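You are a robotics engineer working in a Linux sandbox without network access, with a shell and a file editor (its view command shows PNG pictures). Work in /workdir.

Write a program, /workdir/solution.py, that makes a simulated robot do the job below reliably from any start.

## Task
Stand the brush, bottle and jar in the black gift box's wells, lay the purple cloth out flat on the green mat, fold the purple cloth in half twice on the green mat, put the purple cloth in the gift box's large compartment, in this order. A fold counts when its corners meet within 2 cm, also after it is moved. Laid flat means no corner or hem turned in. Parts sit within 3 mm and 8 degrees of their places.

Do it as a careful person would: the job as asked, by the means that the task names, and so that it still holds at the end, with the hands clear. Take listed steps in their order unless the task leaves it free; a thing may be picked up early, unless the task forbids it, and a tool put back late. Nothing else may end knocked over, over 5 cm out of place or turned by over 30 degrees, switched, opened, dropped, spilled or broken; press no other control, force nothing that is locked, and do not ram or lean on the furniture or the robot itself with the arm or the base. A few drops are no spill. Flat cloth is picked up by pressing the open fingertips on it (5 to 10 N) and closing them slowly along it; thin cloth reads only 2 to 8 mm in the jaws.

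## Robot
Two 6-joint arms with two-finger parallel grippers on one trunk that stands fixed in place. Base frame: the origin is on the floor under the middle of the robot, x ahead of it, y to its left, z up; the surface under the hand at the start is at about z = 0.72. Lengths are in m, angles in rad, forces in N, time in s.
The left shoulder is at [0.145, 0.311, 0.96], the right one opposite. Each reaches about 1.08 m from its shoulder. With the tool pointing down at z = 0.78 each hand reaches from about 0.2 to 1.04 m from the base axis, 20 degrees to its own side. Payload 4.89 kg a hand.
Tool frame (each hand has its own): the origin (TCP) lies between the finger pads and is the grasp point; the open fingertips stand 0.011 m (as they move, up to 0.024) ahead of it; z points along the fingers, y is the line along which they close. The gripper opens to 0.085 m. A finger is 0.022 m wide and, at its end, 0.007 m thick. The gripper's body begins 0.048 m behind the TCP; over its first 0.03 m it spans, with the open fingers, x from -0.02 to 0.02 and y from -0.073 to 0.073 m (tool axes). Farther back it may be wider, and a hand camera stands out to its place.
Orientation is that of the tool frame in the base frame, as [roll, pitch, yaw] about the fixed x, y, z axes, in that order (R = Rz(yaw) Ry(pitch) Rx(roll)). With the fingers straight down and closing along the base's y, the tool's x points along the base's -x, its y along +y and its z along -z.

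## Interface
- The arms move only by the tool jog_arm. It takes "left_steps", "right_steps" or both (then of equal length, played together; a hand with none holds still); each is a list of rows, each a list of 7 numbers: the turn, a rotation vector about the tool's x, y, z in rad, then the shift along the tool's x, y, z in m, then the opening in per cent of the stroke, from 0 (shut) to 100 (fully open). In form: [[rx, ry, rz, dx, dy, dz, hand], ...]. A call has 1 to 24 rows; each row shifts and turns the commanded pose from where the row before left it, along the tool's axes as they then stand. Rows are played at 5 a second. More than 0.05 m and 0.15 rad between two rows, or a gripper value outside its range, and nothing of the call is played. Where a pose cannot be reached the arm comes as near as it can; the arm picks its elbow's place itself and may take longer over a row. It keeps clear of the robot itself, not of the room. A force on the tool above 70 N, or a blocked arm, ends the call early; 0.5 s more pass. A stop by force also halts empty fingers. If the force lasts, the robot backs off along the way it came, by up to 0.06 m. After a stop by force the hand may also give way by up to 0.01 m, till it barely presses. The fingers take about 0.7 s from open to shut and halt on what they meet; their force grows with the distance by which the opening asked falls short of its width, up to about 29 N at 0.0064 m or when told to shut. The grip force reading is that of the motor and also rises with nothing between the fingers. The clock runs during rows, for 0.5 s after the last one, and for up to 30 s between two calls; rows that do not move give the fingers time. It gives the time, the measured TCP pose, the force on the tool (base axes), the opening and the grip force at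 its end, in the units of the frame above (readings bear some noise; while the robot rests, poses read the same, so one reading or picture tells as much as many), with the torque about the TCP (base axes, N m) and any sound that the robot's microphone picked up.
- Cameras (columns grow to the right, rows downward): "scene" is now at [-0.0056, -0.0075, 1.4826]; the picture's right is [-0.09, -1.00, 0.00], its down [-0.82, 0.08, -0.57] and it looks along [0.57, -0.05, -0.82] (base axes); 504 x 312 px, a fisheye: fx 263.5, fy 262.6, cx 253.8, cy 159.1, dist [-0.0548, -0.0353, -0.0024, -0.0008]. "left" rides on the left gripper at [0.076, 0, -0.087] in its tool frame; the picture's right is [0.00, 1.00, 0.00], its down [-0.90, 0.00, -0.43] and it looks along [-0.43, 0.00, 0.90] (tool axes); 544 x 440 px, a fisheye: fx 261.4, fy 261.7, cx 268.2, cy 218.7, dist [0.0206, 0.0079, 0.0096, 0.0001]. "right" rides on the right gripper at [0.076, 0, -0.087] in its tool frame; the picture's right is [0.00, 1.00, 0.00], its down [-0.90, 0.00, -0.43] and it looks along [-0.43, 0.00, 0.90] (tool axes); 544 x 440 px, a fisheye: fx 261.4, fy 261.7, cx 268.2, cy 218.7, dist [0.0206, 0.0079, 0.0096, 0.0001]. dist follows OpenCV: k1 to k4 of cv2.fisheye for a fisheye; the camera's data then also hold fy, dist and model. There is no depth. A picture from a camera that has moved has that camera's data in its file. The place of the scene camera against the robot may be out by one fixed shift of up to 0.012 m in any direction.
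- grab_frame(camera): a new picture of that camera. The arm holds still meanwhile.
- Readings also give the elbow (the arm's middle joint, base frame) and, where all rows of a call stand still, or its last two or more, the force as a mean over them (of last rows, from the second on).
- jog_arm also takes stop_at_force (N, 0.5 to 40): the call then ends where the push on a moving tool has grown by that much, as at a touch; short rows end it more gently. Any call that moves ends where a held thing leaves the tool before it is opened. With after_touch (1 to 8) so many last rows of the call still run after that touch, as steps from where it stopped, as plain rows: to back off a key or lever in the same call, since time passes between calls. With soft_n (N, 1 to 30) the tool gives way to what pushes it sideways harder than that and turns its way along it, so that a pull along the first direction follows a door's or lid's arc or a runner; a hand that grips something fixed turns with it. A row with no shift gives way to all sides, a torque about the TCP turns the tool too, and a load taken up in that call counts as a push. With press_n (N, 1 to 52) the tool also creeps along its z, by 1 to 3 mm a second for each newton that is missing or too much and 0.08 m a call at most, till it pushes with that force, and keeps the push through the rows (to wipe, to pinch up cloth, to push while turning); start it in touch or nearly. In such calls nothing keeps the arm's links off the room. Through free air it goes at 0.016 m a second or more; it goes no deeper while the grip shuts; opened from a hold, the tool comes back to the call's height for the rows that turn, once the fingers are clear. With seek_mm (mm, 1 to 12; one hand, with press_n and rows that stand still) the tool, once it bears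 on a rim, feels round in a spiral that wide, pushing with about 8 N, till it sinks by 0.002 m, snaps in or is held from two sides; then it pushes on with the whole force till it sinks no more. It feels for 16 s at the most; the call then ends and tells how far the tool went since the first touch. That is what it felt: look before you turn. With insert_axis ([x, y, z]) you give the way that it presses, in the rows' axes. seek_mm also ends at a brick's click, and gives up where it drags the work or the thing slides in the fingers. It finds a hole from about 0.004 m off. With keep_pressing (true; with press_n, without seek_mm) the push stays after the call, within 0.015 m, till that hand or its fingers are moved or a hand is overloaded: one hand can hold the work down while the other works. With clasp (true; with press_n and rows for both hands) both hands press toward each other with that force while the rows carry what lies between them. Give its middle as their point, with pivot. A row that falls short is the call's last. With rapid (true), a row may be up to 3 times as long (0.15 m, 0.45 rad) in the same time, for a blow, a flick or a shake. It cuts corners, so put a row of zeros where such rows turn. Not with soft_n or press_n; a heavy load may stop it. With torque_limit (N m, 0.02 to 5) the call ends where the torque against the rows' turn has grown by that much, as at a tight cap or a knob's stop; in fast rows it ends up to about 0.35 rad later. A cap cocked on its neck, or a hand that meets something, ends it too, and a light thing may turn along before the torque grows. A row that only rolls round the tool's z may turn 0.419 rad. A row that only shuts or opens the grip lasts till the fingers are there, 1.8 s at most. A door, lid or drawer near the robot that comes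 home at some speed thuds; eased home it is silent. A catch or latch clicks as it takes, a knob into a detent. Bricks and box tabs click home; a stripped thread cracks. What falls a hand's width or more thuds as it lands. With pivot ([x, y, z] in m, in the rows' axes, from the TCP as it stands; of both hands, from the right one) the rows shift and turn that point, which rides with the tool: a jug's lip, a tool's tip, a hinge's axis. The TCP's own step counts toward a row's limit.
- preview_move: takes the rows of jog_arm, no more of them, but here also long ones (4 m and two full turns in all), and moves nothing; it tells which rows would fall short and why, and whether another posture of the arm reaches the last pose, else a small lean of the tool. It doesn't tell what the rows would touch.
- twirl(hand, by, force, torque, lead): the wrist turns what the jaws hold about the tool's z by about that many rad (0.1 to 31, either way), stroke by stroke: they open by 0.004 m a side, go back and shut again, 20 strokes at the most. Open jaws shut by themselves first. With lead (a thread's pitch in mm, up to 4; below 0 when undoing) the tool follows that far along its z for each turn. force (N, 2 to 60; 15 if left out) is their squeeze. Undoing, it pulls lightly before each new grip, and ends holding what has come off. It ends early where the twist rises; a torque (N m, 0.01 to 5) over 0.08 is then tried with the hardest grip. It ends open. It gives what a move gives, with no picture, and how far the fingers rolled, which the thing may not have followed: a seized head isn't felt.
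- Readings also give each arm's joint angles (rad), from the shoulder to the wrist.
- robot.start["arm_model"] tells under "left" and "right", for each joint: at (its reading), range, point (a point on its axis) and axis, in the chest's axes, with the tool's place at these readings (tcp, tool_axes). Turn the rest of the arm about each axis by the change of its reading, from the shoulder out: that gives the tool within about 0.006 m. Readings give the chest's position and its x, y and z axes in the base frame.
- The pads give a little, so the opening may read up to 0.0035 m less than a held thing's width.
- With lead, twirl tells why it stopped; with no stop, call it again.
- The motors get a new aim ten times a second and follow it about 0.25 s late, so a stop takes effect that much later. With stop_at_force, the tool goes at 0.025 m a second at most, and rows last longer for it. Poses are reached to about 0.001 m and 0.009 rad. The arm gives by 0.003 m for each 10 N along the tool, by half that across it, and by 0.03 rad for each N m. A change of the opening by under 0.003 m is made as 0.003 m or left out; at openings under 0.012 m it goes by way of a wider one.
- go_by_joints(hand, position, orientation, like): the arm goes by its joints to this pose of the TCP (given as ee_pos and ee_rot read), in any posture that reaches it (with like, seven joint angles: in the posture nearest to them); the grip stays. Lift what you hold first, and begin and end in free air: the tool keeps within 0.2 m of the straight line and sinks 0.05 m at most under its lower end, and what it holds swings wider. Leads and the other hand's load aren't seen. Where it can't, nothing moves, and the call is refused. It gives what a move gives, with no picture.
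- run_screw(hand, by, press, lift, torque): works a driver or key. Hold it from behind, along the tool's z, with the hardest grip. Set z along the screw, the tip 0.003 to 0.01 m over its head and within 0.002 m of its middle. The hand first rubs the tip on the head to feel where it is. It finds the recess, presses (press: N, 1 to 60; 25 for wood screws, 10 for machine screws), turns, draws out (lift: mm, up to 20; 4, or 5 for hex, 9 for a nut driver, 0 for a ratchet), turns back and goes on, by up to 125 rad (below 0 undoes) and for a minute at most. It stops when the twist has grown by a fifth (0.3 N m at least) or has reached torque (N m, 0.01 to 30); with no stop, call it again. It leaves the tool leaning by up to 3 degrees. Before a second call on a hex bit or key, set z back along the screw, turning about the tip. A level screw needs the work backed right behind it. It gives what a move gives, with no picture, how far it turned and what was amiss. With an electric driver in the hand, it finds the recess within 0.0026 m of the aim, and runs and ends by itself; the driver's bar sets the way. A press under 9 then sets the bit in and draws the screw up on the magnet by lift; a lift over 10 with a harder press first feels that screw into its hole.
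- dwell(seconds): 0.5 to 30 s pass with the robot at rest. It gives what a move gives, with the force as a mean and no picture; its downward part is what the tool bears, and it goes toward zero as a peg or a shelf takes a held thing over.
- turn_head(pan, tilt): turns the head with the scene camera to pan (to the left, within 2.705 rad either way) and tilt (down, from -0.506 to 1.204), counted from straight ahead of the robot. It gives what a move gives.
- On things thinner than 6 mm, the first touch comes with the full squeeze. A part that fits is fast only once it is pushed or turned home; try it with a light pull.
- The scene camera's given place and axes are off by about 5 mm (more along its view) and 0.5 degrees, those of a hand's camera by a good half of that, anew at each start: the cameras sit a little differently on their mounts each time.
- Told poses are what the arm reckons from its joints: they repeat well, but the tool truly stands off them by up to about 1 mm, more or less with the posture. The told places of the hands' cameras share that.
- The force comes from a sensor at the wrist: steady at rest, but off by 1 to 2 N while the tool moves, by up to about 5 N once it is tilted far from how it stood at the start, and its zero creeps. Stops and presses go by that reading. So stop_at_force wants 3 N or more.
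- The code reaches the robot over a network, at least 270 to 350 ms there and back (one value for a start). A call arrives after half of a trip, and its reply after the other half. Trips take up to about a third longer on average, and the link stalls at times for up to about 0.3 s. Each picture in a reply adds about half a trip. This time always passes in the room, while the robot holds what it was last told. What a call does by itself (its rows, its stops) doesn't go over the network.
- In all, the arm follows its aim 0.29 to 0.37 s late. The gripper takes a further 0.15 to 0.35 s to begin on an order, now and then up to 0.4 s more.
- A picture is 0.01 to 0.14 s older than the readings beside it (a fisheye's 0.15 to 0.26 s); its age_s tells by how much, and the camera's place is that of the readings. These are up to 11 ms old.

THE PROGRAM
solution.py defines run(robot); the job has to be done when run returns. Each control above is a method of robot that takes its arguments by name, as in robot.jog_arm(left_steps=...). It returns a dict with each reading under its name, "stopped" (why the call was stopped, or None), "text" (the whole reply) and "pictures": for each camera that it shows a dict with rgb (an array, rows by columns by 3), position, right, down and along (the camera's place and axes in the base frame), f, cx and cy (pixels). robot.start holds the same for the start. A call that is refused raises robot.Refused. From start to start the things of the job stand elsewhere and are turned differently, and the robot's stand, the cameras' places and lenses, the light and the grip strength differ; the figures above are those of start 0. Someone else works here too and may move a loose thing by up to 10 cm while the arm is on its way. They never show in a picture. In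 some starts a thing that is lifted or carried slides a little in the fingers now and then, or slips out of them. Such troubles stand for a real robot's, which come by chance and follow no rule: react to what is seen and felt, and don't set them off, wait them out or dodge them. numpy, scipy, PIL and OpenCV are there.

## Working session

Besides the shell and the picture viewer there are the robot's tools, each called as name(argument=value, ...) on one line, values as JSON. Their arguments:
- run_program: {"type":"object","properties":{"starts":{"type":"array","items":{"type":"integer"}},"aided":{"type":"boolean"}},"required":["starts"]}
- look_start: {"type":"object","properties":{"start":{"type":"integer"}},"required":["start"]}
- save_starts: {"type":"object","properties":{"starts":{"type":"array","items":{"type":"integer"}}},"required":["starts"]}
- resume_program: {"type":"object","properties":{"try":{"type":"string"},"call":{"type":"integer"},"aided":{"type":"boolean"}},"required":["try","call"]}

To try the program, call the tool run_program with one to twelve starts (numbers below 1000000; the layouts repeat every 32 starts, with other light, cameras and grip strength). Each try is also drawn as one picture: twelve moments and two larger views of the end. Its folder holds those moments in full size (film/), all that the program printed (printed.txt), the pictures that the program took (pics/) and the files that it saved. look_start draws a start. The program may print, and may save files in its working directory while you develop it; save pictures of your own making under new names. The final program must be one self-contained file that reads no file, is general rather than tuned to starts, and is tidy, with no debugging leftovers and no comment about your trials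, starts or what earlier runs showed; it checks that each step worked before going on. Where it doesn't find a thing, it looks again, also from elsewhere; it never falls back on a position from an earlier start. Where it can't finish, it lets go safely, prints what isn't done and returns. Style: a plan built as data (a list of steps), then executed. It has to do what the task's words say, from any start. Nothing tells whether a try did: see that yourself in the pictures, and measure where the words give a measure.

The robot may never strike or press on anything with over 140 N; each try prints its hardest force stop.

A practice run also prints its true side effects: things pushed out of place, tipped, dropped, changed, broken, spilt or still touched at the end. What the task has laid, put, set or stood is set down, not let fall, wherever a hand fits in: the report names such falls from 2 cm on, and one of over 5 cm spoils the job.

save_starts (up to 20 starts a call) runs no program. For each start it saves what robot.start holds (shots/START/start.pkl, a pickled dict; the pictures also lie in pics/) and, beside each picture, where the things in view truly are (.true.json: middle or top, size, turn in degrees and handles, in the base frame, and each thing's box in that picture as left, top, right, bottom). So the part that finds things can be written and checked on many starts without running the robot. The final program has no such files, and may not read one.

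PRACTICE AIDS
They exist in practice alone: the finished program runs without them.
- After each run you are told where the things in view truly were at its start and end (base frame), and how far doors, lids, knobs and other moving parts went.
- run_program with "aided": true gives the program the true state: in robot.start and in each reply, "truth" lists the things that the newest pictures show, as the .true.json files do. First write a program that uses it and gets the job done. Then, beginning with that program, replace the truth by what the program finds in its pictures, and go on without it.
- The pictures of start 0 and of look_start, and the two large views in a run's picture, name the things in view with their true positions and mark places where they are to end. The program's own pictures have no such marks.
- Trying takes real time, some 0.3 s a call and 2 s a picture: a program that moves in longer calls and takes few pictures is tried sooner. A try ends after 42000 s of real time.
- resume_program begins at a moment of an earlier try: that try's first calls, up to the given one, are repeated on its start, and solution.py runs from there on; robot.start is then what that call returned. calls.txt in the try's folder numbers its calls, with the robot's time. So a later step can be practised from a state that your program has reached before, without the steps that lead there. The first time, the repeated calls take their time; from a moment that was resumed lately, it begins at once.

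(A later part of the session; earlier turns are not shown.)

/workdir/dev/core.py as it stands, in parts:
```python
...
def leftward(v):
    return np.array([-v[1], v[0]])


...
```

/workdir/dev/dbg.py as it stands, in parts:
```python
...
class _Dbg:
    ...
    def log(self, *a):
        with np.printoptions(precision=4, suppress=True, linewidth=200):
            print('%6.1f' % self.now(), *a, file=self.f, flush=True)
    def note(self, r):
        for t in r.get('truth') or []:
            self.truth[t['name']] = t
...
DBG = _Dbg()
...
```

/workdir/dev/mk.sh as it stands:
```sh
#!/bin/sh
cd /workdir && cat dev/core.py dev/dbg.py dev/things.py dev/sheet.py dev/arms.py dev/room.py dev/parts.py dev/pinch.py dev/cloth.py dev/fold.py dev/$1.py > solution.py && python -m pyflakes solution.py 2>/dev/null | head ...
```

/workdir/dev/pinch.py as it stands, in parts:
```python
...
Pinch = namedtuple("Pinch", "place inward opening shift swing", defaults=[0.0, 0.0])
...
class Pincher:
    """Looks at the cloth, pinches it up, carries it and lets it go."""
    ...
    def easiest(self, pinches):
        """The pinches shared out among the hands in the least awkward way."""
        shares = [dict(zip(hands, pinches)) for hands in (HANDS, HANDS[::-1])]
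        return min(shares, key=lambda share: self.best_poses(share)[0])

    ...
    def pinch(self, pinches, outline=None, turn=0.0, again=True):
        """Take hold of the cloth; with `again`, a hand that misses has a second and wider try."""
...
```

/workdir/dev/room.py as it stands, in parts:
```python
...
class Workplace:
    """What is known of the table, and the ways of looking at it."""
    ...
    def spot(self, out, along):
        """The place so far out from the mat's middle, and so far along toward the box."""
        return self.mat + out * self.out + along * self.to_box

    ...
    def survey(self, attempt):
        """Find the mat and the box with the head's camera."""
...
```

```bash
cd /workdir && cat dev/pinch.py dev/fold.py
```

```text
# ---------------------------------------------------------------- hands on the cloth

# The fingers are set down round `place`, `opening` apart along `inward`, and meet `shift` further that way.
# They may be turned off that line by up to `swing`.
Pinch = namedtuple("Pinch", "place inward opening shift swing", defaults=[0.0, 0.0])


def pinch_at(edge, inward, margin, opening, swing=0.7):
    """A pinch whose outer finger starts `margin` inside the cloth's edge, while the inner one stands still."""
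    return Pinch(edge + (margin + opening / 2) * inward, inward, opening, opening / 2, swing)


def trailing(hang, run):
    """A path of (way still to go, height) that sweeps the hem of hanging cloth along for `run`, and lays it out."""
    return [(hang + run + 0.02, hang + 0.03), (hang + run, hang - 0.008),
            (0.9 * hang + 0.25 * run, 0.9 * hang - 0.008), (0.45 * hang, 0.42 * hang)]


class Pincher:
    """Looks at the cloth, pinches it up, carries it and lets it go."""

    def __init__(self, room):
        self.room, self.arms = room, room.arms
        self.seen_at = None

    def holds(self, hand):
        return self.arms.grip[hand] == 0 and self.arms.opening(hand) > 0.001 and self.arms.squeeze(hand) > 3

    def holding(self):
        return [hand for hand in HANDS if self.holds(hand)]

    def fingertips(self, hand):
        return self.arms.frame(hand)(UP * fingertip(self.arms.opening(hand)))

    def watch(self, hand, xy, height=0.33, turns=(0.0,), z=TABLE + 0.002):
        """The cloth's outline as one hand's camera shows it from above xy, or None."""
        room, arms, views = self.room, self.arms, []
        for turn in sorted(turns, reverse=bool(arms.pose(hand)[3] > arms.azimuth(hand, xy))):
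            yaw = arms.azimuth(hand, xy) + turn
            over = pose(xy + heading(yaw) * (0.066 - 0.12 * height), TABLE + height, yaw)
            room.bring({hand: over}, STROKE, staying=self.holding())
            views.append(arms.look(hand))
        return cloth_outline(views, xy, z=z)

    def find(self, height=0.33, **how):
        """The whole outline of the cloth, which lies free; looked for ever further afield."""
        room, xy = self.room, self.seen_at
        elsewhere = [room.spot(room.middle + out, along) for along in (-0.3, 0.05, 0.4) for out in (0.1, -0.12)]
        if xy is None:
            outline = cloth_outline(room.head_views(), room.mat, 0.8, 0.004)
            xy = elsewhere.pop(0) if outline is None else outline.centre
        for _ in range(10):
            outline = self.watch(room.handiest(xy), xy, height, **how)
            if outline is not None and not outline.cut_off:
                self.seen_at = outline.centre
                return outline
            if outline is not None:
                xy, height = outline.centre, min(height + 0.05, 0.45)
            elif elsewhere:
                xy, height = elsewhere.pop(0), 0.38
        self.seen_at = None
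        raise Trouble("the purple cloth is not in sight")

    def tips_at(self, xy, height, yaw, lean, opening):
        """The pose with the fingertips over xy, the lowest of them `height` above the table."""
        axes = frame_of(pose(xy, 0, yaw, lean)).axes
        rise = np.abs(axes[2, :2]) @ (0.011, opening / 2 + 0.007)
        place = at_height(xy, TABLE + height + rise) - axes[:, 2] * fingertip(opening)
        return pose(place, place[2], yaw, lean)

    def lean_for(self, hand, xy, height, opening=0.0, least=(0.0, 0.0)):
        """How the hand must lean, from `least` on outward, to have its fingertips there."""
        leans = least + np.arange(0, 1.2, 0.02)[:, None] * unit(xy - self.arms.shoulder[hand][:2])
        return next((lean for lean in leans if self.arms.stretch(hand, self.tips_at(xy, height, 0.0, lean, opening)) <= 0), leans[-1])

    def reaching(self, hand, xy, height, yaw, lean=(0.0, 0.0), opening=0.0):
        """The same, leaning as the arm needs it, and higher where the gripper would meet something."""
        obstacles = self.room.obstacles()
        for extra in np.arange(0, 0.1, 0.004):
            q = self.tips_at(xy, height + extra, yaw, self.lean_for(hand, xy, height + extra, opening, lean), opening)
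            if clearance(q, opening, obstacles) > -0.003:
                break
        return q

    def pinch_poses(self, hand, pinch, turn, least):
        """The ways to set both fingertips down for a pinch that is to be turned later, each with its cost."""
        arms, obstacles, xy = self.arms, self.room.obstacles(), pinch.place
        swings = [swing for swing in (0.0, -0.2, 0.2, -0.4, 0.4, -0.7, 0.7) if abs(swing) <= pinch.swing]
        for swing, side in itertools.product(swings, (-1, 1)):
            yaw = arms.unwound(hand, pose(xy, TABLE, bearing(pinch.inward) + swing + side * np.pi / 2))[3]
            way = heading(yaw) * np.sign(heading(yaw) @ (xy - arms.shoulder[hand][:2]))
            way *= -1 if arms.cramp(hand, pose(xy, TABLE + 0.02)) > 0 else 1
            for lean in way * (way @ least + np.arange(0, 0.9, 0.04)[:, None]):
                q = self.tips_at(xy, self.room.floor(xy), yaw, lean, pinch.opening)
                if arms.stretch(hand, shifted(q, z=0.015)) <= -0.004 and arms.cramp(hand, q) <= 0:
                    free = clearance(q, pinch.opening, obstacles)
                    twist = max(arms.twist(hand, q), arms.twist(hand, shifted(q, yaw=turn)))
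                    if free > 0.004 and twist < arms.ROLL - 0.1:
                        yield 2 * abs(swing) + length(lean) + 0.15 * twist + 50 * max(0.01 - free, 0), q
                    break

    def gap_after(self, pinches, poses):
        """The room between the arms once these pinches are made, and lifted a little."""
        arms, holders = self.arms, {hand: self.arms.pose(hand) for hand in self.holding()}
        if len({**holders, **poses}) < 2:
            return np.inf
        return min(arms.apart({**holders, **{hand: arms.within_reach(hand, shifted(q, pinches[hand].shift * pinches[hand].inward, z))
                                             for hand, q in poses.items()}}) for z in (0.0, 0.12))

    def best_poses(self, pinches, turn=0.0):
        """How awkward the pinches are at the least, and the poses for them; None if they cannot be made.

        Hands that come close lean their wrists apart.
        """
        middle, best = np.mean([pinch.place for pinch in pinches.values()], 0), (np.inf, None)
        for lean in (0.0, 0.15, 0.3)[:2 * len(pinches) - 1]:
            choices = itertools.product(*(self.pinch_poses(hand, pinch, turn, lean * unit(middle - pinch.place)) for hand, pinch in pinches.items()))
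            for cost, poses in sorted(((sum(costs), dict(zip(pinches, poses))) for costs, poses in (zip(*each) for each in choices)),
                                      key=lambda each: each[0])[:40]:
                if cost < best[0]:
                    gap = self.gap_after(pinches, poses)
                    cost += 20 * max(0.03 - gap, 0)
                    if gap > -0.005 and cost < best[0]:
                        best = (cost, poses)
            if best[0] < 0.9 and self.gap_after(pinches, best[1]) > 0.03:
                break
        return best

    def easiest(self, pinches):
        """The pinches shared out among the hands in the least awkward way."""
        shares = [dict(zip(hands, pinches)) for hands in (HANDS, HANDS[::-1])]
        return min(shares, key=lambda share: self.best_poses(share)[0])

    def still_there(self, hand, outline, xy):
        """Whether the hand's camera shows the cloth round xy where the outline has it."""
        view, chart = self.arms.look(hand), Chart(xy, 0.07, 0.005, TABLE + 0.003)
        depth = outline.depth(chart.points[..., :2].reshape(-1, 2)).reshape(chart.size, -1)
        telling = view.shows(chart.points) & (np.abs(depth) > 0.007)
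        wrong = ((view.sample(purpleness(view), chart.points) > 0) != (depth > 0))[telling]
        wrong.sum() > 3 and DBG.log("     still there", wrong.sum(), telling.sum())  # dbg
        return wrong.sum() <= 0.05 * telling.sum() + 3

    def approach(self, poses, openings, outline=None):
        """Bring the fingertips to just above their places; given an outline, see that the cloth has not been moved."""
        self.room.bring({hand: shifted(q, z=0.07) for hand, q in poses.items()}, STROKE, staying=self.holding())
        if outline and not all(self.still_there(hand, outline, q[:2]) for hand, q in poses.items()):
            raise Trouble("the purple cloth has been moved")
        self.arms.move({hand: [shifted(q, z=0.035), shifted(q, z=0.016)] for hand, q in poses.items()}, openings, rest=2)

    def touch_down(self, hands, force=4):
        """Lower the hands till one of them bears."""
        self.arms.move({hand: [shifted(self.arms.pose(hand), z=-0.035)] for hand in hands}, step=0.008, stop_at_force=force)

    def stroking(self, hand, inward, gaps, shift):
        """Rows that set the fingers to these gaps along the table, and move the hand inward by `shift` of each change."""
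        q, line = self.arms.pose(hand), unit(self.arms.frame(hand).axes[:2, 1])
        line *= np.sign(line @ inward)
        return [(shifted(q, line * shift * (gaps[0] - gap), fingertip(gap) - fingertip(gaps[0])), gap) for gap in gaps]

    def nip(self, pinches, press):
        """Press the open fingertips on the cloth, close them along it and lift; returns the hands that missed."""
        arms = self.arms
        self.touch_down(pinches)
        shares = np.concatenate([np.ones(4), np.linspace(1, 0, 9), np.zeros(3)])
        with contextlib.suppress(Slip):
            arms.play({hand: self.stroking(hand, pinch.inward, shares * pinch.opening, pinch.shift / pinch.opening)
                       for hand, pinch in pinches.items()}, press_n=press)
            DBG.log("     press", [(hand, np.round(arms.readings[hand + "_force"], 1), round(self.fingertips(hand)[2] - TABLE, 4)) for hand in pinches])  # dbg
            arms.move({hand: [shifted(arms.pose(hand), z=0.015)] for hand in pinches}, step=0.008, rest=1)
        DBG.log("     nip", [(hand, arms.pose(hand)[3:].round(2), arms.opening(hand), self.holds(hand)) for hand in pinches])  # dbg
        return [hand for hand in pinches if not self.holds(hand) or arms.opening(hand) < 0.0014]

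    def pinch(self, pinches, outline=None, turn=0.0, again=True):
        """Take hold of the cloth; with `again`, a hand that misses has a second and wider try."""
        arms, poses = self.arms, self.best_poses(pinches, turn)[1]
        if poses is None:
            raise Trouble("there is no room to pinch the purple cloth")
        self.approach(poses, {hand: pinches[hand].opening for hand in poses}, outline)
        missed = self.nip(pinches, 7)
        if missed and again:
            wider = {hand: pinches[hand]._replace(opening=pinches[hand].opening + 0.012, shift=pinches[hand].shift * 1.25) for hand in missed}
            arms.set_grips({hand: wider[hand].opening for hand in missed})
            arms.move({hand: [shifted(poses[hand], pinch.shift / 4 * pinch.inward, 0.016)] for hand, pinch in wider.items()}, rest=1)
            missed = self.nip(wider, 9)
        elif missed:
            self.unpinch({hand: pinch.inward for hand, pinch in pinches.items()}, 0.055, 0.0)
        if missed:
            raise Trouble("the fingers missed the purple cloth")

    def carry(self, legs, **options):
        """Take the hands through legs of {hand: pose}, and see that they still hold the cloth."""
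        self.arms.move({hand: [leg[hand] for leg in legs] for hand in legs[0]}, **options)
        if not all(self.holds(hand) for hand in legs[0]):
            raise Slip("the purple cloth slipped from the fingers")

    def legs(self, ends, turns, lead, path, opening=0.0):
        """The poses along a path of (way still to go, height) to `ends`, with each hand's yaw and lean as in `turns`."""
        return [{hand: self.reaching(hand, end - lead * back, height, turns[hand][0], turns[hand][1:], opening)
                 for hand, end in ends.items()} for back, height in path]

    def draw_out(self, legs):
        self.carry(legs[:1], rest=2)
        self.carry(legs[1:], step=0.025)

    def shake(self, hands):
        arms, swing = self.arms, 0.09 * self.room.out
        arms.play({hand: [(arms.within_reach(hand, shifted(arms.pose(hand), -swing * k)), 0.0) for k in (1, 0, 1, 0, 0)]
                   for hand in hands}, rapid=True)

    def let_go(self, hands, opening=0.045, ahead=(0.0, 0.0)):
        arms = self.arms
        arms.play({hand: [(shifted(arms.pose(hand), np.multiply(ahead, share)), opening) for share in (0.0, 0.3, 0.7, 1.0)] for hand in hands})
        arms.move({hand: [shifted(arms.pose(hand), z=0.05)] for hand in hands})

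    def unpinch(self, inwards, opening, shift, press=4):
        """Press the fingertips down and open them, the hand moving outward by `shift` of that, which smooths a ridge."""
        arms = self.arms
        self.touch_down(inwards, 3)
        gaps = np.concatenate([[0.0], np.linspace(0.012, opening, 7), [opening]])
        rows = {hand: self.stroking(hand, inward, gaps, shift) for hand, inward in inwards.items()}
        arms.play({hand: [(rows[hand][0][0], arms.grip[hand])] * 2 + rows[hand][1:] for hand in rows}, press_n=press)
        DBG.log("     unpinch", [(hand, np.round(arms.readings[hand + "_force"], 1), round(self.fingertips(hand)[2] - TABLE, 4)) for hand in inwards])  # dbg
        arms.move({hand: [shifted(arms.pose(hand), z=0.05)] for hand in inwards})

# ---------------------------------------------------------------- folding and stowing the cloth

class Folder:
    """Folds the flat cloth twice and puts it in the box.

    Lifted by the line of the fold, the cloth hangs doubled, and is laid down so.
    """

    def __init__(self, hands):
        self.hands, self.room, self.arms = hands, hands.room, hands.arms
        self.leads = [self.room.to_box, -np.sign(self.room.middle) * self.room.out]

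    def place_for(self, out):
        """Where on the mat the middle of the folded cloth is to lie, so far out."""
        room = self.room

        def cost(along):
            return abs(room.spot(out, along) @ room.to_box) + 20 * max(0.055 - room.free_round((0.0, along), (0.21, SIDE / 4)), 0)
        return room.spot(out, min(np.linspace(-0.115, 0.125, 25), key=cost))

    def fold(self, outline, lead, middle):
        """Halve the cloth across `lead`, and lay it round `middle` with the fold ahead."""
        arms, hands = self.arms, self.hands
        inset, opening, run = V["fold"]
        first, second = outline.halving(leftward(lead))
        line = unit(second - first)
        lead = -leftward(line)
        pinches = hands.easiest([Pinch(place, lead, opening) for place in (first + inset * line, second - inset * line)])
        hands.pinch(pinches, outline, again=False)
        DBG.rel("pinched", arms, HANDS, lead, True)  # dbg
        hang = SIDE / 2 - opening / 2
        shift = middle + lead * (hang - SIDE / 4) - outline.middle
        ends = {hand: hands.fingertips(hand)[:2] + shift + V["taut"] * unit(pinches[hand].place - outline.middle) for hand in HANDS}
        hands.carry([{hand: shifted(arms.pose(hand), z=hang + 0.015) for hand in HANDS}], step=0.025)
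        DBG.rel("hanging", arms, HANDS, lead)  # dbg
        turns = {hand: arms.pose(hand)[3:] for hand in HANDS}
        hands.draw_out(hands.legs(ends, turns, lead, trailing(hang, run) + [(0.025, 0.026), (0.0, 0.012)], 0.04))
        DBG.rel("carried", arms, HANDS, lead, True)  # dbg
        hands.let_go(HANDS, 0.04, 0.02 * lead)
        hands.seen_at = middle

    def fold_once(self, outline):
        room, hands = self.room, self.hands
        self.fold(outline, self.leads[0], self.place_for(np.clip(room.middle, -0.045, 0.045)))
        outline = hands.find(0.26, turns=(-1.2, 1.2))
        DBG.state("fold1", room, outline, 0.18); DBG.first = DBG.folded(1, self.leads[0])  # dbg
        return outline

    def fold_again(self, outline):
        room, hands = self.room, self.hands
        self.fold(outline, self.leads[1], self.place_for(np.clip(room.middle, -0.11, 0.11)))
        outline = hands.find(0.2, turns=(-1.2, 1.2), z=TABLE + 0.005)
        DBG.state("fold2", room, outline, 0.13); DBG.folded(2, self.leads[1]); DBG.closeup("fold2", hands, outline.middle - 0.05 * sum(self.leads), 0.07)  # dbg
        return outline

    def stow(self, outline):
        room, arms, hands = self.room, self.arms, self.hands
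        hand = min(HANDS, key=lambda hand: max(arms.stretch(hand, pose(xy, TABLE + 0.05)) for xy in (room.box.place, outline.middle)))
        room.find_box(hand)
        side, margin, opening, aside, shift = V["stow"]
        edge = outline.halving({"open": -self.leads[1], "spine": self.leads[1], "hems": -self.leads[0]}[side])[1]
        way = unit(edge - outline.middle)
        aside *= -np.sign(leftward(way) @ sum(self.leads))
        hands.pinch({hand: pinch_at(edge + aside * leftward(way), -way, margin, opening, 0.0)}, outline, again=False)
        DBG.log("stow pinch", V["stow"]); DBG.rel("pinched3", arms, [hand], way, True)  # dbg
        hang, here, start = SIDE / 2 - margin - opening, hands.fingertips(hand)[:2], arms.pose(hand)
        home, obstacles, options = room.box(COMPARTMENT), room.obstacles(), []
        floor = home[2] - TABLE
        for quarter in (0, 1, 3):
            lead = heading(bearing(room.box.axes[:, 0]) + quarter * np.pi / 2)
            finish = home[:2] + lead * (hang - SIDE / 4 - 0.004) + aside * leftward(lead)
            yaw = arms.unwound(hand, pose(finish, TABLE, start[3] + bearing(lead) - bearing(way)))[3]
            q = hands.reaching(hand, finish + lead * opening / 2, floor, yaw, opening=opening)
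            options.append((2 * length(q[4:]) + 0.2 * abs(yaw - start[3]) + 2 * max(arms.twist(hand, q) - 2.5, 0)
                            + 100 * max(0.012 - clearance(q, opening, obstacles), 0), lead, finish, yaw))
        _, lead, finish, yaw = min(options, key=lambda each: each[0])
        rim = (finish - home[:2]) @ lead + 0.095
        path = [(rim + 0.045, hang + 0.12), (rim + 0.045, hang + 0.02), (rim, hang - 0.005), (rim - 0.045, 0.8 * hang),
                (0.025, 0.042), (-0.008, 0.028), (0.0, 0.014)]
        legs = hands.legs({hand: finish}, {hand: np.array([yaw, 0.0, 0.0])}, lead, [(back, floor + height) for back, height in path])
        lifted = hands.legs({hand: here - way * hang / 2}, {hand: start[3:]}, way, [(0.0, hang), (0.0, hang + 0.13)])
        hands.carry(lifted + legs[:1], step=0.025, rest=2)
        DBG.rel("hanging3", arms, [hand], lead, True); DBG.box(*box_closely([DBG.last], room.box, room.filled))  # dbg
        hands.draw_out(legs[1:])
        DBG.rel("carried3", arms, [hand], lead, True)  # dbg
        hands.seen_at = home[:2]
        hands.unpinch({hand: -lead}, opening + 0.004, shift, 3)
        outline = hands.find(0.22, turns=(-1.2, 1.2), z=home[2] + 0.005)
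        DBG.log("off lead/left", ((outline.middle - home[:2]) @ np.c_[lead, leftward(lead)] * 1000).round()); DBG.state("stowed", room, outline, 0.13); DBG.folded(2, lead); DBG.closeup("stowed", hands, home[:2], 0.12)  # dbg
```

```bash
cd /workdir && cat dev/cloth.py dev/dbg.py
```

```text
# ---------------------------------------------------------------- laying the cloth out flat

class Spreader:
    """Works the cloth from a heap to lying flat on the mat.

    The corner that trails when the cloth is drawn over the table comes to lie free; taken with the next
    corner along its hem, it lets the cloth hang open.
    """

    CORNER_REACH = 0.198         # how far from the middle a corner is seen that lies flat

    def __init__(self, hands):
        self.hands, self.room, self.arms = hands, hands.room, hands.arms
        self.drawn = None        # the way the cloth was last drawn over the table

    def mat_spot(self):
        """Where on the mat the cloth's middle is to lie: clear of the box, and handy for both arms."""
        room, lane = self.room, np.array([np.sign(self.room.middle) * 0.07, 0.0])

        def cost(offset):
            centre = room.spot(*offset)
            lean = max(length(self.hands.lean_for(hand, centre + 0.125 * (room.out + side * room.left), 0.006))
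                       for hand, side in zip(HANDS, (1, -1)))
            margins = np.append(MAT / 2 - np.abs(offset) - SIDE / 2, room.free_round(offset + lane, np.abs(lane) + SIDE / 2) - 0.015)
            return 1.5 * lean ** 2 + 12 * np.maximum(0.03 - margins, 0).sum() + length(centre - room.HANDY * room.out)
        return room.spot(*min(itertools.product(np.linspace(-0.055, 0.055, 9), np.linspace(-0.06, 0.06, 13)), key=cost))

    def work_spot(self):
        """The middle of a free stretch of table, handy for both arms."""
        room = self.room

        def cost(offset):
            centre = room.spot(*offset)
            nearest = centre[0] - 0.165 * abs(room.out[0]) - 0.15 * abs(room.left[0])
            strain = max(self.arms.stretch(hand, pose(centre + 0.15 * room.out, TABLE + 0.03)) for hand in HANDS)
            cramp = max(self.arms.cramp(hand, pose(centre - 0.16 * room.out, TABLE + 0.03)) for hand in HANDS)
            return 2.5 * max(cramp + 0.03, 0) + 30 * max(0.035 - room.free_round(offset, (0.19, 0.22)), 0) + 15 * max(0.33 - nearest, 0) \
                + 3 * max(strain + 0.02, 0) + length(centre - (0.5, 0.0))
        outs = np.sign(room.middle) * np.linspace(0.0, 0.36, 25)
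        return room.spot(*min(itertools.product(outs, np.linspace(-0.2, 0.2, 21)), key=cost))

    def turn_abreast(self, left, right):
        """The turn that brings hands at these two places side by side."""
        return wrap(bearing(self.room.left) - bearing(left[:2] - right[:2]))

    def beside(self, xy, span, turn=0.0):
        return {hand: xy + side * span / 2 * heading(bearing(self.room.left) + turn) for hand, side in zip(HANDS, (1, -1))}

    def abreast(self, xy, span, height, turns):
        """Both hands side by side over xy."""
        return self.hands.legs(self.beside(xy, span), turns, self.room.out, [(0.0, height)])[0]

    def stretch(self, xy, height):
        """Lift the cloth with both hands and draw it just taut; returns the hands' distance and how they are turned."""
        arms, hands = self.arms, self.hands
        left, right = map(hands.fingertips, HANDS)
        turn, span, legs = self.turn_abreast(left, right), max(length(left - right) - 0.005, 0.11), []
        for share in np.linspace(0, 1, 2 + int(abs(turn) / 0.6)):
            turns = {hand: np.append(arms.pose(hand)[3] + share * turn, arms.pose(hand)[4:] * (1 - share ** 2)) for hand in HANDS}
            ends = self.beside((left + right)[:2] / 2, span, (share - 1) * turn)
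            legs += hands.legs(ends, turns, self.room.out, [(0.0, 0.1 + 0.05 * share)])
        hands.carry(legs + [self.abreast(xy, span, height, turns)])
        free = OTHER[self.room.box_hand]
        hands.carry([{free: self.abreast(xy, min(span + 0.3, 0.86 - span), height, turns)[free]}], step=0.006, stop_at_force=3.5)
        taut = length(hands.fingertips("left") - hands.fingertips("right"))
        DBG.log("     span", round(span, 3), round(taut, 3)); DBG.held("taut", arms, HANDS, self.room.out)  # dbg
        return taut, turns

    def set_down(self, finish, span, turns, lead, run):
        """Draw the stretched cloth out up to `finish`, and smooth out the corners that were held."""
        hands, ends = self.hands, self.beside(finish, span)
        inwards = {hand: -unit(lead + side * self.room.left) for hand, side in zip(HANDS, (1, -1))}
        back = {hand: ends[hand] + V["back"] * inwards[hand] for hand in HANDS}
        hands.draw_out(hands.legs(ends, turns, lead, trailing(0.25, run) + [(0.025, 0.045), (0.0, 0.032)])
                       + hands.legs(back, turns, lead, [(0.0, 0.01)], 0.06))
        hands.unpinch(inwards, 0.06, V["pin"])
        self.drawn = lead

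    def spread(self, lead):
        """Stretch the cloth between both hands, shake it and draw it out on the free table."""
        hands, middle = self.hands, self.work_spot()
        hands.seen_at = middle + 0.03 * lead
        span, turns = self.stretch(middle, 0.38)
        hands.carry([self.abreast(middle, span - 0.01, 0.38, turns)])
        hands.shake(HANDS)
        self.set_down(middle + 0.15 * lead, span - 0.008, turns, lead, 0.05)

    def lay_on_mat(self, lead):
        """Stretch the cloth by the corners of a hem and draw it out on the mat, that hem ahead."""
        self.hands.seen_at = self.mat_spot()
        finish = self.hands.seen_at + lead * (SIDE / 2 - 0.04)
        span, turns = self.stretch(finish - lead * 0.33, 0.33)
        self.set_down(finish, span - 0.006, turns, lead, 0.12)

    def iron(self, outline):
        """Stroke outward the corner that is drawn in most, and with it the next if that needs it too."""
        hands = self.hands
        strokes = [pinch_at(outline.middle + unit(outline.corners[i] - outline.middle) * 0.205,
                            unit(outline.middle - outline.corners[i]), -0.004, 0.07)
                   for i in np.argsort(outline.reaches)[:2] if outline.reaches[i] < self.CORNER_REACH + 0.002]
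        for count in (2, 1):
            share = hands.easiest(strokes[:count])
            cost, poses = hands.best_poses(share)
            if poses and (cost < 1.5 or count == 1):
                hands.approach({hand: shifted(q, share[hand].inward * 0.029, 0.006) for hand, q in poses.items()}, dict.fromkeys(poses, 0.012))
                hands.unpinch({hand: stroke.inward for hand, stroke in share.items()}, 0.07, 0.5)
                return

    def trail(self, hand):
        """Let the cloth hang from one hand and draw it out on the free table, away from the box."""
        room, arms, hands, middle = self.room, self.arms, self.hands, self.work_spot()
        middle += room.to_box * max(0.0, -0.12 - (middle - room.mat) @ room.to_box)
        yaw, hands.seen_at = arms.pose(hand)[3], middle - 0.05 * room.to_box

        def at(ahead, height):
            return {hand: hands.reaching(hand, middle - room.to_box * ahead, height, yaw)}
        room.bring({}, staying=[hand])
        hands.carry([{hand: arms.raised(hand, TABLE + 0.4)}, at(-0.05, 0.47)])
        hands.shake([hand])
        last = [at(0.13, 0.09), at(0.16, 0.016)] if hand == room.box_hand else [at(0.19, 0.04), at(0.26, 0.016)]
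        hands.carry([at(-0.19, 0.39), at(-0.06, 0.28)] + last)

    def take_any(self, hands, pinches):
        """Make the first of the pinches that one of these hands can get at."""
        shares = [{hand: pinch} for hand in hands for pinch in pinches]
        self.hands.pinch(next((share for share in shares if self.hands.best_poses(share)[1]), shares[0]))

    def edge_pinch(self, outline, tip, toward):
        """A pinch along the very edge beside a tip, which takes only the outermost of several layers."""
        edge, way = outline.beside(tip.place, toward, 0.035)
        return Pinch(edge + leftward(way) * np.sign(leftward(way) @ (outline.centre - edge)) * V["edge"], way, 0.046, 0.0, 0.2)

    def take_up(self, outline, by_edge):
        """Take a heap with one hand, at a tip or by the edge beside one."""
        room = self.room
        tips = sorted(outline.tips(), key=lambda tip: 0.05 * abs(tip.angle - 1.4) - length(tip.place - outline.centre)
                      + room.dice.uniform(0, 0.03) * by_edge)
        DBG.state("heap", room, outline, marks=[tips[0].place])  # dbg
        self.take_any([OTHER[room.box_hand], room.box_hand],
                      [self.edge_pinch(outline, tip, outline.centre + room.dice.normal(size=2)) if by_edge
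                       else pinch_at(tip.place, tip.inward, 0.007, 0.048) for tip in tips])

    def open_out(self, hand):
        """Trail the cloth from the hand that holds it, take its far end with the other, and spread it."""
        hands = self.hands
        self.trail(hand)
        if hand == self.room.box_hand:
            return
        grip = hands.fingertips(hand)[:2]
        outline = hands.watch(OTHER[hand], grip + 0.3 * self.room.to_box, 0.28)
        if outline is None:
            raise Trouble("the purple cloth does not trail from the hand")
        tips = sorted(outline.tips(2.6), key=lambda tip: -length(tip.place - grip))
        shoulders = [tip for tip in tips if length(tip.place - tips[0].place) > 0.04
                     and length(tip.place - grip) > 0.72 * length(tips[0].place - grip)]
        DBG.state("kite", self.room, outline, marks=[(shoulders + tips)[0].place])  # dbg
        self.take_any([OTHER[hand]], [pinch_at(tip.place, tip.inward, 0.007, 0.048) for tip in shoulders + tips])
        self.spread(self.room.out)

    def best_hem(self, outline, idle):
        """The pinches at the ends of the likeliest hem, their turn, the way to lead and the doubt; or None.

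        The longer no headway has been made, the more the choice is left to chance.
        """
        room, best = self.room, (3.0, None)
        for doubt, ends in sorted(outline.hems(), key=lambda each: each[0])[:5]:
            behind = [0.0 if self.drawn is None else (outline.centre - end.place) @ self.drawn for end in ends]
            cost = doubt + 1.0 - (8 * max(behind) if self.drawn is not None and outline.share < 0.93 else 4 * outline.share - 2)
            cost += room.dice.uniform(-0.3, 0.3) * idle
            pinches = [self.edge_pinch(outline, end, other.place) if outline.share < 0.56 and idle and back == max(behind) > 0.05
                       else pinch_at(end.place, end.inward, *V["corner"]) for end, other, back in zip(ends, ends[::-1], behind)]
            for lead, (left, right) in ((room.out, pinches[::-1]), (-room.out, pinches)):
                turn, held = self.turn_abreast(left.place, right.place), dict(left=left, right=right)
                if abs(turn) < 1.9 and cost < best[0]:
                    total = cost + 0.3 * (self.hands.best_poses(held, turn)[0] + abs(turn) + (not self.ends_on_mat(lead)))
                    if total < best[0]:
                        best = (total, (held, turn, lead, doubt))
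        DBG.log("     best hem", round(best[0], 2), "idle", idle, best[1] and (round(best[1][1], 2), best[1][2], round(best[1][3], 2)))  # dbg
        return best[1]

    def ends_on_mat(self, lead):
        """Whether there is table enough before the mat to draw the cloth onto it that way."""
        return self.room.middle * (lead @ self.room.out) < 0

    def put_down(self):
        """Lower whatever the hands still hold of the cloth to the table, and let go."""
        arms, hands = self.arms, self.hands
        for _ in range(3):
            with contextlib.suppress(Trouble):
                high = [hand for hand in hands.holding() if arms.place(hand)[2] > TABLE + 0.07]
                if high:
                    arms.move({hand: [hands.reaching(hand, hands.fingertips(hand)[:2], 0.03, arms.pose(hand)[3])] for hand in high})
                shut = [hand for hand in HANDS if arms.grip[hand] == 0]
                if shut:
                    hands.let_go(shut)
                return

    def lay_flat(self):
        """Returns the outline of the cloth as it lies flat on the mat."""
        arms, hands = self.arms, self.hands
        self.drawn, widest, idle, takes, ironed = None, 0.0, 0, 0, 0
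        for _ in range(36):
            if DBG.now() > V["cap"]: raise SystemExit  # dbg
            try:
                if len(hands.holding()) == 1 and arms.place(hands.holding()[0])[2] > TABLE + 0.12:
                    arms.set_grips({OTHER[hands.holding()[0]]: STROKE})
                    self.open_out(hands.holding()[0])
                self.put_down()
                outline = hands.find()
                if outline.share > 0.93 and self.room.on_mat(outline.points):
                    DBG.state("rough", self.room, outline, 0.18)  # dbg
                    if outline.reaches.min() > self.CORNER_REACH - 0.001 * ironed:
                        return outline
                    if ironed < 4 and outline.reaches.min() > 0.168:
                        ironed += 1
                        self.iron(outline)
                        continue
                idle = 0 if outline.share > min(widest + 0.04, 0.93) else idle + 1
                widest, ironed = max(widest, outline.share), 0
                hem = self.best_hem(outline, idle) if idle < 3 + 2 * (outline.share > 0.75) and outline.share > 0.3 else None
                if hem is None:
                    self.take_up(outline, by_edge=takes % 2 == 1 or DBG.packet and takes == 0)
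                    widest, takes = 0.0, takes + 1
                    self.open_out(hands.holding()[0])
                    continue
                pinches, turn, lead, doubt = hem
                DBG.state("hem", self.room, outline, marks=[each.place for each in pinches.values()])  # dbg
                hands.pinch(pinches, turn=turn)
                self.drawn = None
                (self.lay_on_mat if doubt < 1.0 and outline.share > 0.55 and self.ends_on_mat(lead) else self.spread)(lead)
            except Trouble as trouble:
                DBG.log("TROUBLE", trouble)  # dbg
                continue
        raise Trouble("the purple cloth does not come flat")

import time, os, pickle, traceback
class _Dbg:
    def __init__(self):
        self.f = open('log.txt', 'w'); self.n = 0; self.arms = None; self.truth = {}; self.t0 = time.time(); self.views = 0
        os.makedirs('d', exist_ok=True)
    def now(self):
        return self.arms.readings['t'] if self.arms else 0
    def log(self, *a):
        with np.printoptions(precision=4, suppress=True, linewidth=200):
            print('%6.1f' % self.now(), *a, file=self.f, flush=True)
    def note(self, r):
        for t in r.get('truth') or []:
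            self.truth[t['name']] = t
    def saw(self, arms, cam, view):
        self.arms = arms; self.note(arms.readings); self.views += 1
        view.id = self.views; view.cam = cam; self.last = view
        pickle.dump(dict(view={k: v for k, v in view.__dict__.items()}, truth=dict(self.truth), readings={k: v for k, v in arms.readings.items() if k not in ('pictures', 'truth', 'text', 'arm_model')}), open('d/v%03d.pkl' % self.views, 'wb'))
    def corners(self):
        t = self.truth.get('purple cloth')
        return None if t is None else np.array(t['own_corners'])
    def cloth(self, tag):
        t = self.truth.get('purple cloth')
        if t:
            c = np.array(t['own_corners'])
            self.log(tag, 'TRUE open', t['lies_open'], 'top', t['top_z'], 'sides', np.linalg.norm(c - np.roll(c, -1, 0), axis=1).round(3), t['own_corners'], {k: v for k, v in t.items() if k not in ('name','centre','corners','own_corners','lies_open','top_z','box')})
    def pic(self, tag, view, centre, half=0.27, marks=(), outline=None, z=0.722, size=360):
        ch = Chart(centre, half, 2 * half / size, z)
        im = view.sample(view.rgb, ch.points).copy()
        P = lambda p: tuple(int(round(x)) for x in ch.cells(p[:2]))
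        if outline is not None:
            for p in outline[::3]: cv2.circle(im, P(p), 0, (255, 255, 255), -1)
        c = self.corners()
        if c is not None:
            for p in c: cv2.circle(im, P(p), 4, (255, 255, 0), 1)
        for p in marks: cv2.drawMarker(im, P(p), (255, 0, 0), cv2.MARKER_CROSS, 9, 1)
        im = np.ascontiguousarray(im.transpose(1, 0, 2)[::-1, ::-1])
        self.save(tag, im)
    def save(self, tag, im):
        self.n += 1
        cv2.imwrite('d/%03d_%s.png' % (self.n, tag), im[..., ::-1])
    NAMES = {'brush': 'velvet brush', 'bottle': 'cleaner bottle', 'jar': 'stylus gel jar'}
    def box(self, box, share):
        t = self.truth.get('black gift box')
        self.log('box', round(share, 2), t and ((box.place - t['centre'] + UP * 0.015) * 1000).round(1), t and round(np.degrees(wrap(bearing(box.axes[:, 0]) - np.radians(t['yaw']))), 1), 'tilt', round(np.degrees(box.tilt()), 1))
    def part(self, tag, part, frame, overlap):
        t = self.truth.get(self.NAMES[part.name])
        self.log(tag, part.name, round(overlap, 2), frame and t and ((frame(UP * part.height / 2) - t['centre']) * 1000).round(1), frame and round(np.degrees(frame.tilt())), t and t['tilt'])
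    def inhand(self, tag, fitter, part, hand, held):
        v = fitter.arms.look(hand); t = self.truth.get(self.NAMES[part.name]); tool = fitter.arms.frame(hand)
        want = tool * held.inverse(); f, o = part_closely(part, [v], want, (3, 1.5, 0.8)); m = UP * part.height / 2
        self.log('  inhand', tag, 'v', v.id, 'true', t and ((t['centre'] - want(m)) @ tool.axes * 1000).round(1), t and t['tilt'], 'seen', ((f(m) - want(m)) @ tool.axes * 1000).round(1), round(o, 2), 'open', fitter.arms.opening(hand))
        self.save(tag + part.name, v.rgb[100:380, 130:410])
    def seat(self, part):
        t, b = self.truth.get(self.NAMES[part.name]), self.truth.get('black gift box')
        if t and b:
            self.log('  TRUE seat', part.name, ((np.array(t['centre']) - b['centre'] + UP * (0.015 - part.height / 2)) @ turned(UP * np.radians(b['yaw'])) * 1000).round(1), 'tilt', t['tilt'], 'box', b['centre'], b['yaw'])
    def state(self, tag, room, outline=None, half=0.22, marks=()):
        """true corners in the table's frame (out, to_box, height), mm"""
        t = self.truth.get('purple cloth')
        if t:
            c = np.array(t['own_corners']); r = np.c_[(c[:, :2] - room.mat) @ room.out, (c[:, :2] - room.mat) @ room.to_box, c[:, 2] - TABLE]
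            self.log(tag, 'v', self.views, 'open', t['lies_open'], 'top', round((t['top_z'] - TABLE) * 1000), 'sides', (np.linalg.norm(c - np.roll(c, -1, 0), axis=1) * 1000).round().astype(int), (r * 1000).round().astype(int).tolist())
        if outline is not None:
            self.log('     seen', round(outline.share, 2), (outline.sides * 1000).round().astype(int), 'reach', (outline.reaches * 1000).round().astype(int))
            self.pic(tag, self.last, outline.centre, half, marks, None)
    def held(self, tag, arms, hands, way, pic=False):
        """true corners against the fingertips (along way, leftward, up), mm"""
        self.truth.pop('purple cloth', None); v = arms.look(hands[0])
        if self.corners() is None: arms.look('scene')
        c = self.corners()
        if c is None: return
        for h in hands:
            d = c - arms.frame(h)(UP * 0.024); near = np.argsort(np.linalg.norm(d, axis=1))[:2 if len(hands) == 2 else 4]
            self.log('    ', tag, h, 'opening', arms.opening(h), (np.c_[d[near, :2] @ way, d[near, :2] @ leftward(way), d[near, 2]] * 1000).round().astype(int).tolist())
        if pic: self.save(tag, v.rgb[60:400, 100:440])
    def rel(self, tag, arms, hands, way, pic=False):
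        """all true corners against the middle of the fingertips (along way, leftward, up), mm"""
        self.truth.pop('purple cloth', None); v = arms.look(hands[0])
        if self.corners() is None: arms.look('scene')
        c = self.corners()
        if c is None: return
        d = c - np.mean([arms.frame(h)(UP * 0.024) for h in hands], 0)
        self.log('    ', tag, 'v', v.id, [arms.opening(h) for h in hands], (np.c_[d[:, :2] @ way, d[:, :2] @ leftward(way), d[:, 2]] * 1000).round().astype(int).tolist())
        if pic: self.save(tag, v.rgb[20:420, 40:504])
    first = 0.0; packet = False
    def closeup(self, tag, hands, xy, height):
        hands.watch(hands.room.handiest(xy), xy, height, (-1.3, 1.3)); self.log('     closeup', tag, 'v', self.views)
    def folded(self, times, way):
        c = self.corners()
        if c is None: return 0.0
        R = np.c_[way, leftward(way)]
        if times == 1:
            pairs = min(([(0, 1), (3, 2)], [(0, 3), (1, 2)]), key=lambda ps: sum(length(c[a] - c[b]) for a, b in ps))
            self.log('FOLDED1', [(round(length(c[a] - c[b]) * 1000), (np.append((c[a] - c[b])[:2] @ R, (c[a] - c[b])[2]) * 1000).round().astype(int).tolist()) for a, b in pairs])
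            return max(length(c[a] - c[b]) for a, b in pairs)
        else:
            self.log('FOLDED2', round(np.linalg.norm(c[:, None] - c, axis=2).max() * 1000), (np.c_[(c - c.mean(0))[:, :2] @ R, c[:, 2] - TABLE] * 1000).round().astype(int).tolist())
DBG = _Dbg()
START = int(os.getcwd().split('start')[-1]) if 'start' in os.getcwd() else 0
```

```bash
cd /workdir && cat > dev/e13.py <<'EOF'


def run(robot):
    room = Workplace(robot); DBG.arms = room.arms; DBG.note(robot.start); hands = Pincher(room); arms = room.arms
    try:
        room.survey(0)
        c = room.spot(np.clip(room.middle, -0.045, 0.045), -0.05)
        for lead in (room.out, room.to_box):
            pinches = hands.easiest([Pinch(c + s * 0.125 * leftward(lead), lead, 0.05) for s in (1, -1)])
            try:
                hands.pinch(pinches, None, again=False)
            except Trouble as t:
                DBG.log('TROUBLE', t, arms.readings['text'][:600])
    except Exception:
        DBG.log(traceback.format_exc()); print('crash')
    DBG.log('real', time.time() - DBG.t0)
EOF
sh dev/mk.sh e13; grep -n "def survey" -A22 dev/room.py
```

```text
91:    def survey(self, attempt):
92-        """Find the mat and the box with the head's camera."""
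93-        views = self.head_views(np.array([0.45, -0.45, 0.0]) * (1 + 0.5 * attempt), 0.92 + 0.15 * (-1) ** attempt * attempt)
94-        corners = mat_corners(views)
95-        if corners is None:
96-            raise Trouble("the green mat is not in sight")
97-        self.mat = corners.mean(0)
98-        score, self.box = max((box_roughly(view, self.mat, 0.6) for view in views), key=lambda found: found[0])
99-        if score < 0.5:
100-            raise Trouble("the gift box is not in sight")
101-        ways = [unit(side) for side in corners - np.roll(corners, 1, 0)]
102-        self.to_box = max(ways, key=lambda way: way @ (self.box.place[:2] - self.mat))
103-        self.out = max(leftward(self.to_box), -leftward(self.to_box), key=lambda way: way[0])
104-        self.left = leftward(self.out)
105-        self.box_hand = "left" if self.to_box @ self.left > 0 else "right"
106-        self.middle = self.HANDY - self.mat @ self.out
107-        DBG.log("mat", self.mat, "out", self.out, "box", score, self.box.place)  # dbg
108-
109-    def calibrate(self, attempt):
110-        """Measure how each hand's camera sits on its mount, from views of the mat's lines."""
111-        arms = self.arms
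112-        for hand in HANDS:
113-            offset = self.mat - arms.shoulder[hand][:2]
```

run_program(starts=[0,4], aided=true)

```text
start 0: the program ran to its end; ended at 59 s after 24 calls; force stops 0; side effects: none; picture: runs/017_start0/film.png
truly, at the start (base frame, m): black gift box middle [0.73, 0.13, 0.743], turned 90.0 degrees; velvet brush middle [0.896, -0.034, 0.742], turned 61.0 degrees; cleaner bottle middle [0.88, 0.171, 0.766], turned -15.0 degrees; purple cloth middle [0.537, -0.596, 0.741], its own corners [[0.641, -0.587, 0.721], [0.548, -0.605, 0.721], [0.419, -0.675, 0.73], [0.581, -0.542, 0.73]], 18% lying open; green mat top [0.76, -0.26, 0.72], turned 90.0 degrees; gift box's large compartment top [0.73, 0.085, 0.732], turned 90.0 degrees; paperback book middle [0.528, 0.63, 0.93], turned 90.0 degrees; paperback book middle [0.533, 0.632, 0.906], turned 94.0 degrees; paperback book middle [0.528, 0.627, 0.879], turned 91.0 degrees; paperback book middle [0.528, 0.628, 0.852], turned 91.0 degrees; orange t-shirt middle [0.459, 0.352, 0.752], its own corners (two of the hem, then the upper outer ends) [[0.455, 0.431, 0.721], [0.463, 0.359, 0.721], [0.361, 0.303, 0.721], [0.536, 0.407, 0.721]], the middle of its top edge [0.437, 0.268, 0.725], 20% lying open
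truly, at the end (base frame, m): black gift box middle [0.73, 0.13, 0.743], turned 90.0 degrees; velvet brush middle [0.896, -0.034, 0.742], turned 61.0 degrees; cleaner bottle middle [0.88, 0.171, 0.766], turned -15.0 degrees; purple cloth middle [0.537, -0.596, 0.741], its own corners [[0.641, -0.587, 0.721], [0.548, -0.605, 0.721], [0.419, -0.675, 0.73], [0.581, -0.542, 0.73]], 18% lying open; green mat top [0.76, -0.26, 0.72], turned 90.0 degrees; gift box's large compartment top [0.73, 0.085, 0.732], turned 90.0 degrees; recorder leaflet middle [0.301, -0.405, 0.527], turned 90.0 degrees; care set board middle [0.785, 0.13, 0.724], turned 90.0 degrees

start 4: the program ran to its end; ended at 56 s after 23 calls; force stops 0; side effects: none; picture: runs/017_start4/film.png
truly, at the start (base frame, m): black gift box middle [0.513, -0.368, 0.743], turned -93.0 degrees; velvet brush middle [0.376, -0.25, 0.743], turned -173.0 degrees; cleaner bottle middle [0.329, -0.432, 0.766], turned 108.0 degrees; stylus gel jar middle [0.341, -0.353, 0.74], turned 72.0 degrees; purple cloth middle [0.636, 0.308, 0.742], its own corners [[0.543, 0.268, 0.721], [0.634, 0.323, 0.721], [0.65, 0.391, 0.722], [0.638, 0.231, 0.721]], 21% lying open; green mat top [0.44, 0.01, 0.72], turned -90.0 degrees; gift box's large compartment top [0.515, -0.323, 0.732], turned -93.0 degrees; care set board middle [0.458, -0.366, 0.724], turned -93.0 degrees; orange t-shirt middle [0.741, -0.602, 0.752], its own corners (two of the hem, then the upper outer ends) [[0.745, -0.681, 0.721], [0.737, -0.609, 0.721], [0.839, -0.553, 0.721], [0.664, -0.657, 0.721]], the middle of its top edge [0.763, -0.518, 0.725], 20% lying open
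truly, at the end (base frame, m): black gift box middle [0.513, -0.368, 0.743], turned -93.0 degrees; velvet brush middle [0.376, -0.25, 0.743], turned -173.0 degrees; cleaner bottle middle [0.329, -0.432, 0.766], turned 108.0 degrees; stylus gel jar middle [0.341, -0.353, 0.74], turned 72.0 degrees; purple cloth middle [0.636, 0.308, 0.742], its own corners [[0.543, 0.268, 0.721], [0.634, 0.323, 0.721], [0.65, 0.391, 0.722], [0.638, 0.231, 0.721]], 21% lying open; green mat top [0.44, 0.01, 0.72], turned -90.0 degrees; gift box's large compartment top [0.515, -0.323, 0.732], turned -93.0 degrees; white carton left bottom flap middle [0.298, -0.02, 0.428], turned to 0.0 degrees (shut 90.0, open 0.0); white carton front bottom flap middle [0.294, -0.055, 0.422], turned to 0.0 degrees (shut 90.0, open 0.0); care set board middle [0.458, -0.366, 0.724], turned -93.0 degrees
truly, parts that move: white carton left bottom flap turns from 90 (shut) to 0 (open) degrees: 0 at the start, 0 to 0 on the way, 0 at the end; white carton front bottom flap turns from 90 (shut) to 0 (open) degrees: 0 at the start, 0 to 0 on the way, 0 at the end; white carton back bottom flap turns from 90 (shut) to 0 (open) degrees: 0 at the start, 0 to 0 on the way, 0 at the end
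```

```bash
cd /workdir && cat runs/017_start0/log.txt runs/017_start4/log.txt; tail -12 runs/017_start0/calls.txt | cut -c1-200
```

```text
   9.7 mat [ 0.744 -0.254] out [ 1. -0.] box 0.7267385721206665 [0.714 0.131 0.728]
  23.6 stopped stopped in row 8 (right hand): the held thing left the tool; the commanded pose is now the measured one
  23.6      press [('left', array([ 0. , -0.3,  1. ]), np.float64(0.0008)), ('right', array([0.4, 0.2, 3.3]), np.float64(0.0012))]
  25.3      nip [('left', array([-1.57, -0.  , -0.  ]), 0.0, False), ('right', array([-1.57,  0.  , -0.  ]), 0.0, False)]
  30.8      unpinch [('left', array([-0.2,  0.5,  3.3]), np.float64(0.001)), ('right', array([0.8, 0.5, 4.6]), np.float64(0.0014))]
  32.4 TROUBLE the fingers missed the purple cloth t: 32.4
left_ee_pos: [0.6986, -0.1799, 0.7887]
left_ee_rot: [3.14, 0.0, 1.574]
left_force: [-0.2, 0.1, -0.3]
left_moment: [-0.01, -0.04, -0.01]
left_opening: 0.0548
left_grasp_force: 0.1
left_joint angles: [0.6, 1.148, 0.0, 0.691, 1.841, 1.573, -0.967]
left_elbow: [0.376, 0.195, 1.1349]
right_ee_pos: [0.6987, -0.4287, 0.7886]
right_ee_rot: [3.138, 0.0, 1.571]
right_force: [0.2, 0.2, 0.1]
right_moment: [-0.03, 0.04, -0.01]
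right_opening: 0.0555
right_grasp_force: 0.2
right_joint angles: [-0.225, 0.616, 0.0, 1.737, 2.356, 1.571, 1.346]
right_elbow: [0.3011, -0.468, 1.3071]
left joints allow a tu
  49.5      press [('left', array([-0.4,  0.5,  6.6]), np.float64(0.0002)), ('right', array([-0.6,  0. ,  7.7]), np.float64(0.001))]
  51.2      nip [('left', array([ 0., -0.,  0.]), 0.0, False), ('right', array([ 0.,  0., -0.]), 0.0, False)]
  57.3      unpinch [('left', array([-0.3, -0.1,  3.9]), np.float64(0.0012)), ('right', array([-1. ,  0.1,  3.9]), np.float64(0.0018))]
  58.8 TROUBLE the fingers missed the purple cloth t: 58.8
left_ee_pos: [0.5742, -0.3044, 0.7886]
left_ee_rot: [-3.137, 0.001, -3.138]
left_force: [-0.1, -0.1, -0.3]
left_moment: [0.01, -0.02, -0.02]
left_opening: 0.0555
left_grasp_force: 0.1
left_joint angles: [0.801, 1.192, 0.0, 0.604, 1.799, 1.567, 0.806]
left_elbow: [0.33, 0.132, 1.1171]
right_ee_pos: [0.8236, -0.3038, 0.7894]
right_ee_rot: [-3.14, -0.002, -3.14]
right_force: [-0.6, -0.3, 0.2]
right_moment: [0.04, -0.08, -0.01]
right_opening: 0.0555
right_grasp_force: 0.0
right_joint angles: [-0.023, 0.871, 0.0, 1.239, 2.108, 1.573, -0.024]
right_elbow: [0.3851, -0.421, 1.2331]
left joints
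  58.8 real 182.26192498207092
  10.0 mat [0.436  0.0158] out [ 0.9999 -0.0127] box 0.7563979625701904 [ 0.506  -0.3542  0.728 ]
  26.6      press [('left', array([-0.5,  0.1,  6.4]), np.float64(0.0)), ('right', array([-0.7, -1.4,  8.5]), np.float64(-0.0003))]
  28.1      nip [('left', array([-1.58,  0.  , -0.  ]), 0.0, False), ('right', array([ 1.56, -0.  ,  0.  ]), 0.0, False)]
  34.0      unpinch [('left', array([-0.7,  0.2,  1.6]), np.float64(0.0008)), ('right', array([-0.2, -1.5,  5.1]), np.float64(0.0005))]
  35.4 TROUBLE the fingers missed the purple cloth t: 35.4
left_ee_pos: [0.4834, 0.1911, 0.7898]
left_ee_rot: [3.141, 0.0, 1.559]
left_force: [0.0, -0.2, -0.2]
left_moment: [0.04, 0.0, 0.01]
left_opening: 0.0558
left_grasp_force: 0.1
left_joint angles: [0.213, 0.353, 0.0, 2.206, 2.559, 1.571, -1.37]
left_elbow: [0.2018, 0.3821, 1.3589]
right_ee_pos: [0.4796, -0.0599, 0.7874]
right_ee_rot: [-3.14, 0.0, -1.583]
right_force: [-0.1, -0.7, -0.9]
right_moment: [0.1, -0.02, 0.01]
right_opening: 0.055
right_grasp_force: 0.0
right_joint angles: [0.464, 0.475, 0.0, 2.002, 2.478, 1.571, -1.093]
right_elbow: [0.231, -0.327, 1.3381]
left joints allow a tur
  46.5 stopped stopped in row 7 (right hand): the held thing left the tool; the commanded pose is now the measured one
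  46.5      press [('right', array([ 0.1, -0.2, -0.4]), np.float64(0.0003)), ('left', array([-0.1, -0.3,  0.7]), np.float64(0.0005))]
  48.1      nip [('right', array([-0.01,  0.  ,  0.  ]), 0.0, False), ('left', array([-0.01,  0.  ,  0.  ]), 0.0, False)]
  54.0      unpinch [('right', array([-1.1, -1.2,  4.1]), np.float64(0.0004)), ('left', array([-0.9,  0. ,  4.7]), np.float64(0.0008))]
  55.4 TROUBLE the fingers missed the purple cloth t: 55.4
left_ee_pos: [0.3565, 0.0667, 0.7885]
left_ee_rot: [3.142, 0.0, 3.13]
left_force: [-0.1, 0.0, -0.5]
left_moment: [0.01, -0.01, -0.01]
left_opening: 0.055
left_grasp_force: 0.0
left_joint angles: [0.578, 0.319, 0.0, 2.264, 2.585, 1.571, 0.565]
left_elbow: [0.1681, 0.3409, 1.3629]
right_ee_pos: [0.607, 0.0635, 0.788]
right_ee_rot: [3.14, -0.002, 3.128]
right_force: [1.0, -0.4, -1.0]
right_moment: [0.03, 0.12, 0.0]
right_opening: 0.0554
right_grasp_force: 0.2
right_joint angles: [0.539, 0.785, 0.0, 1.414, 2.199, 1.569, 0.552]
right_elbow: [0.314, -0.2603, 1.2609]
left joints allow a turn 
  55.4 real 184.4620680809021
13 27.4 s jog_arm
14 30.8 s jog_arm
15 32.4 s jog_arm
16 38.3 s jog_arm
17 39.8 s jog_arm
18 41.7 s jog_arm
19 43.7 s jog_arm
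20 49.5 s jog_arm
21 51.2 s jog_arm
22 53.0 s jog_arm
23 57.3 s jog_arm
24 58.8 s jog_arm
```

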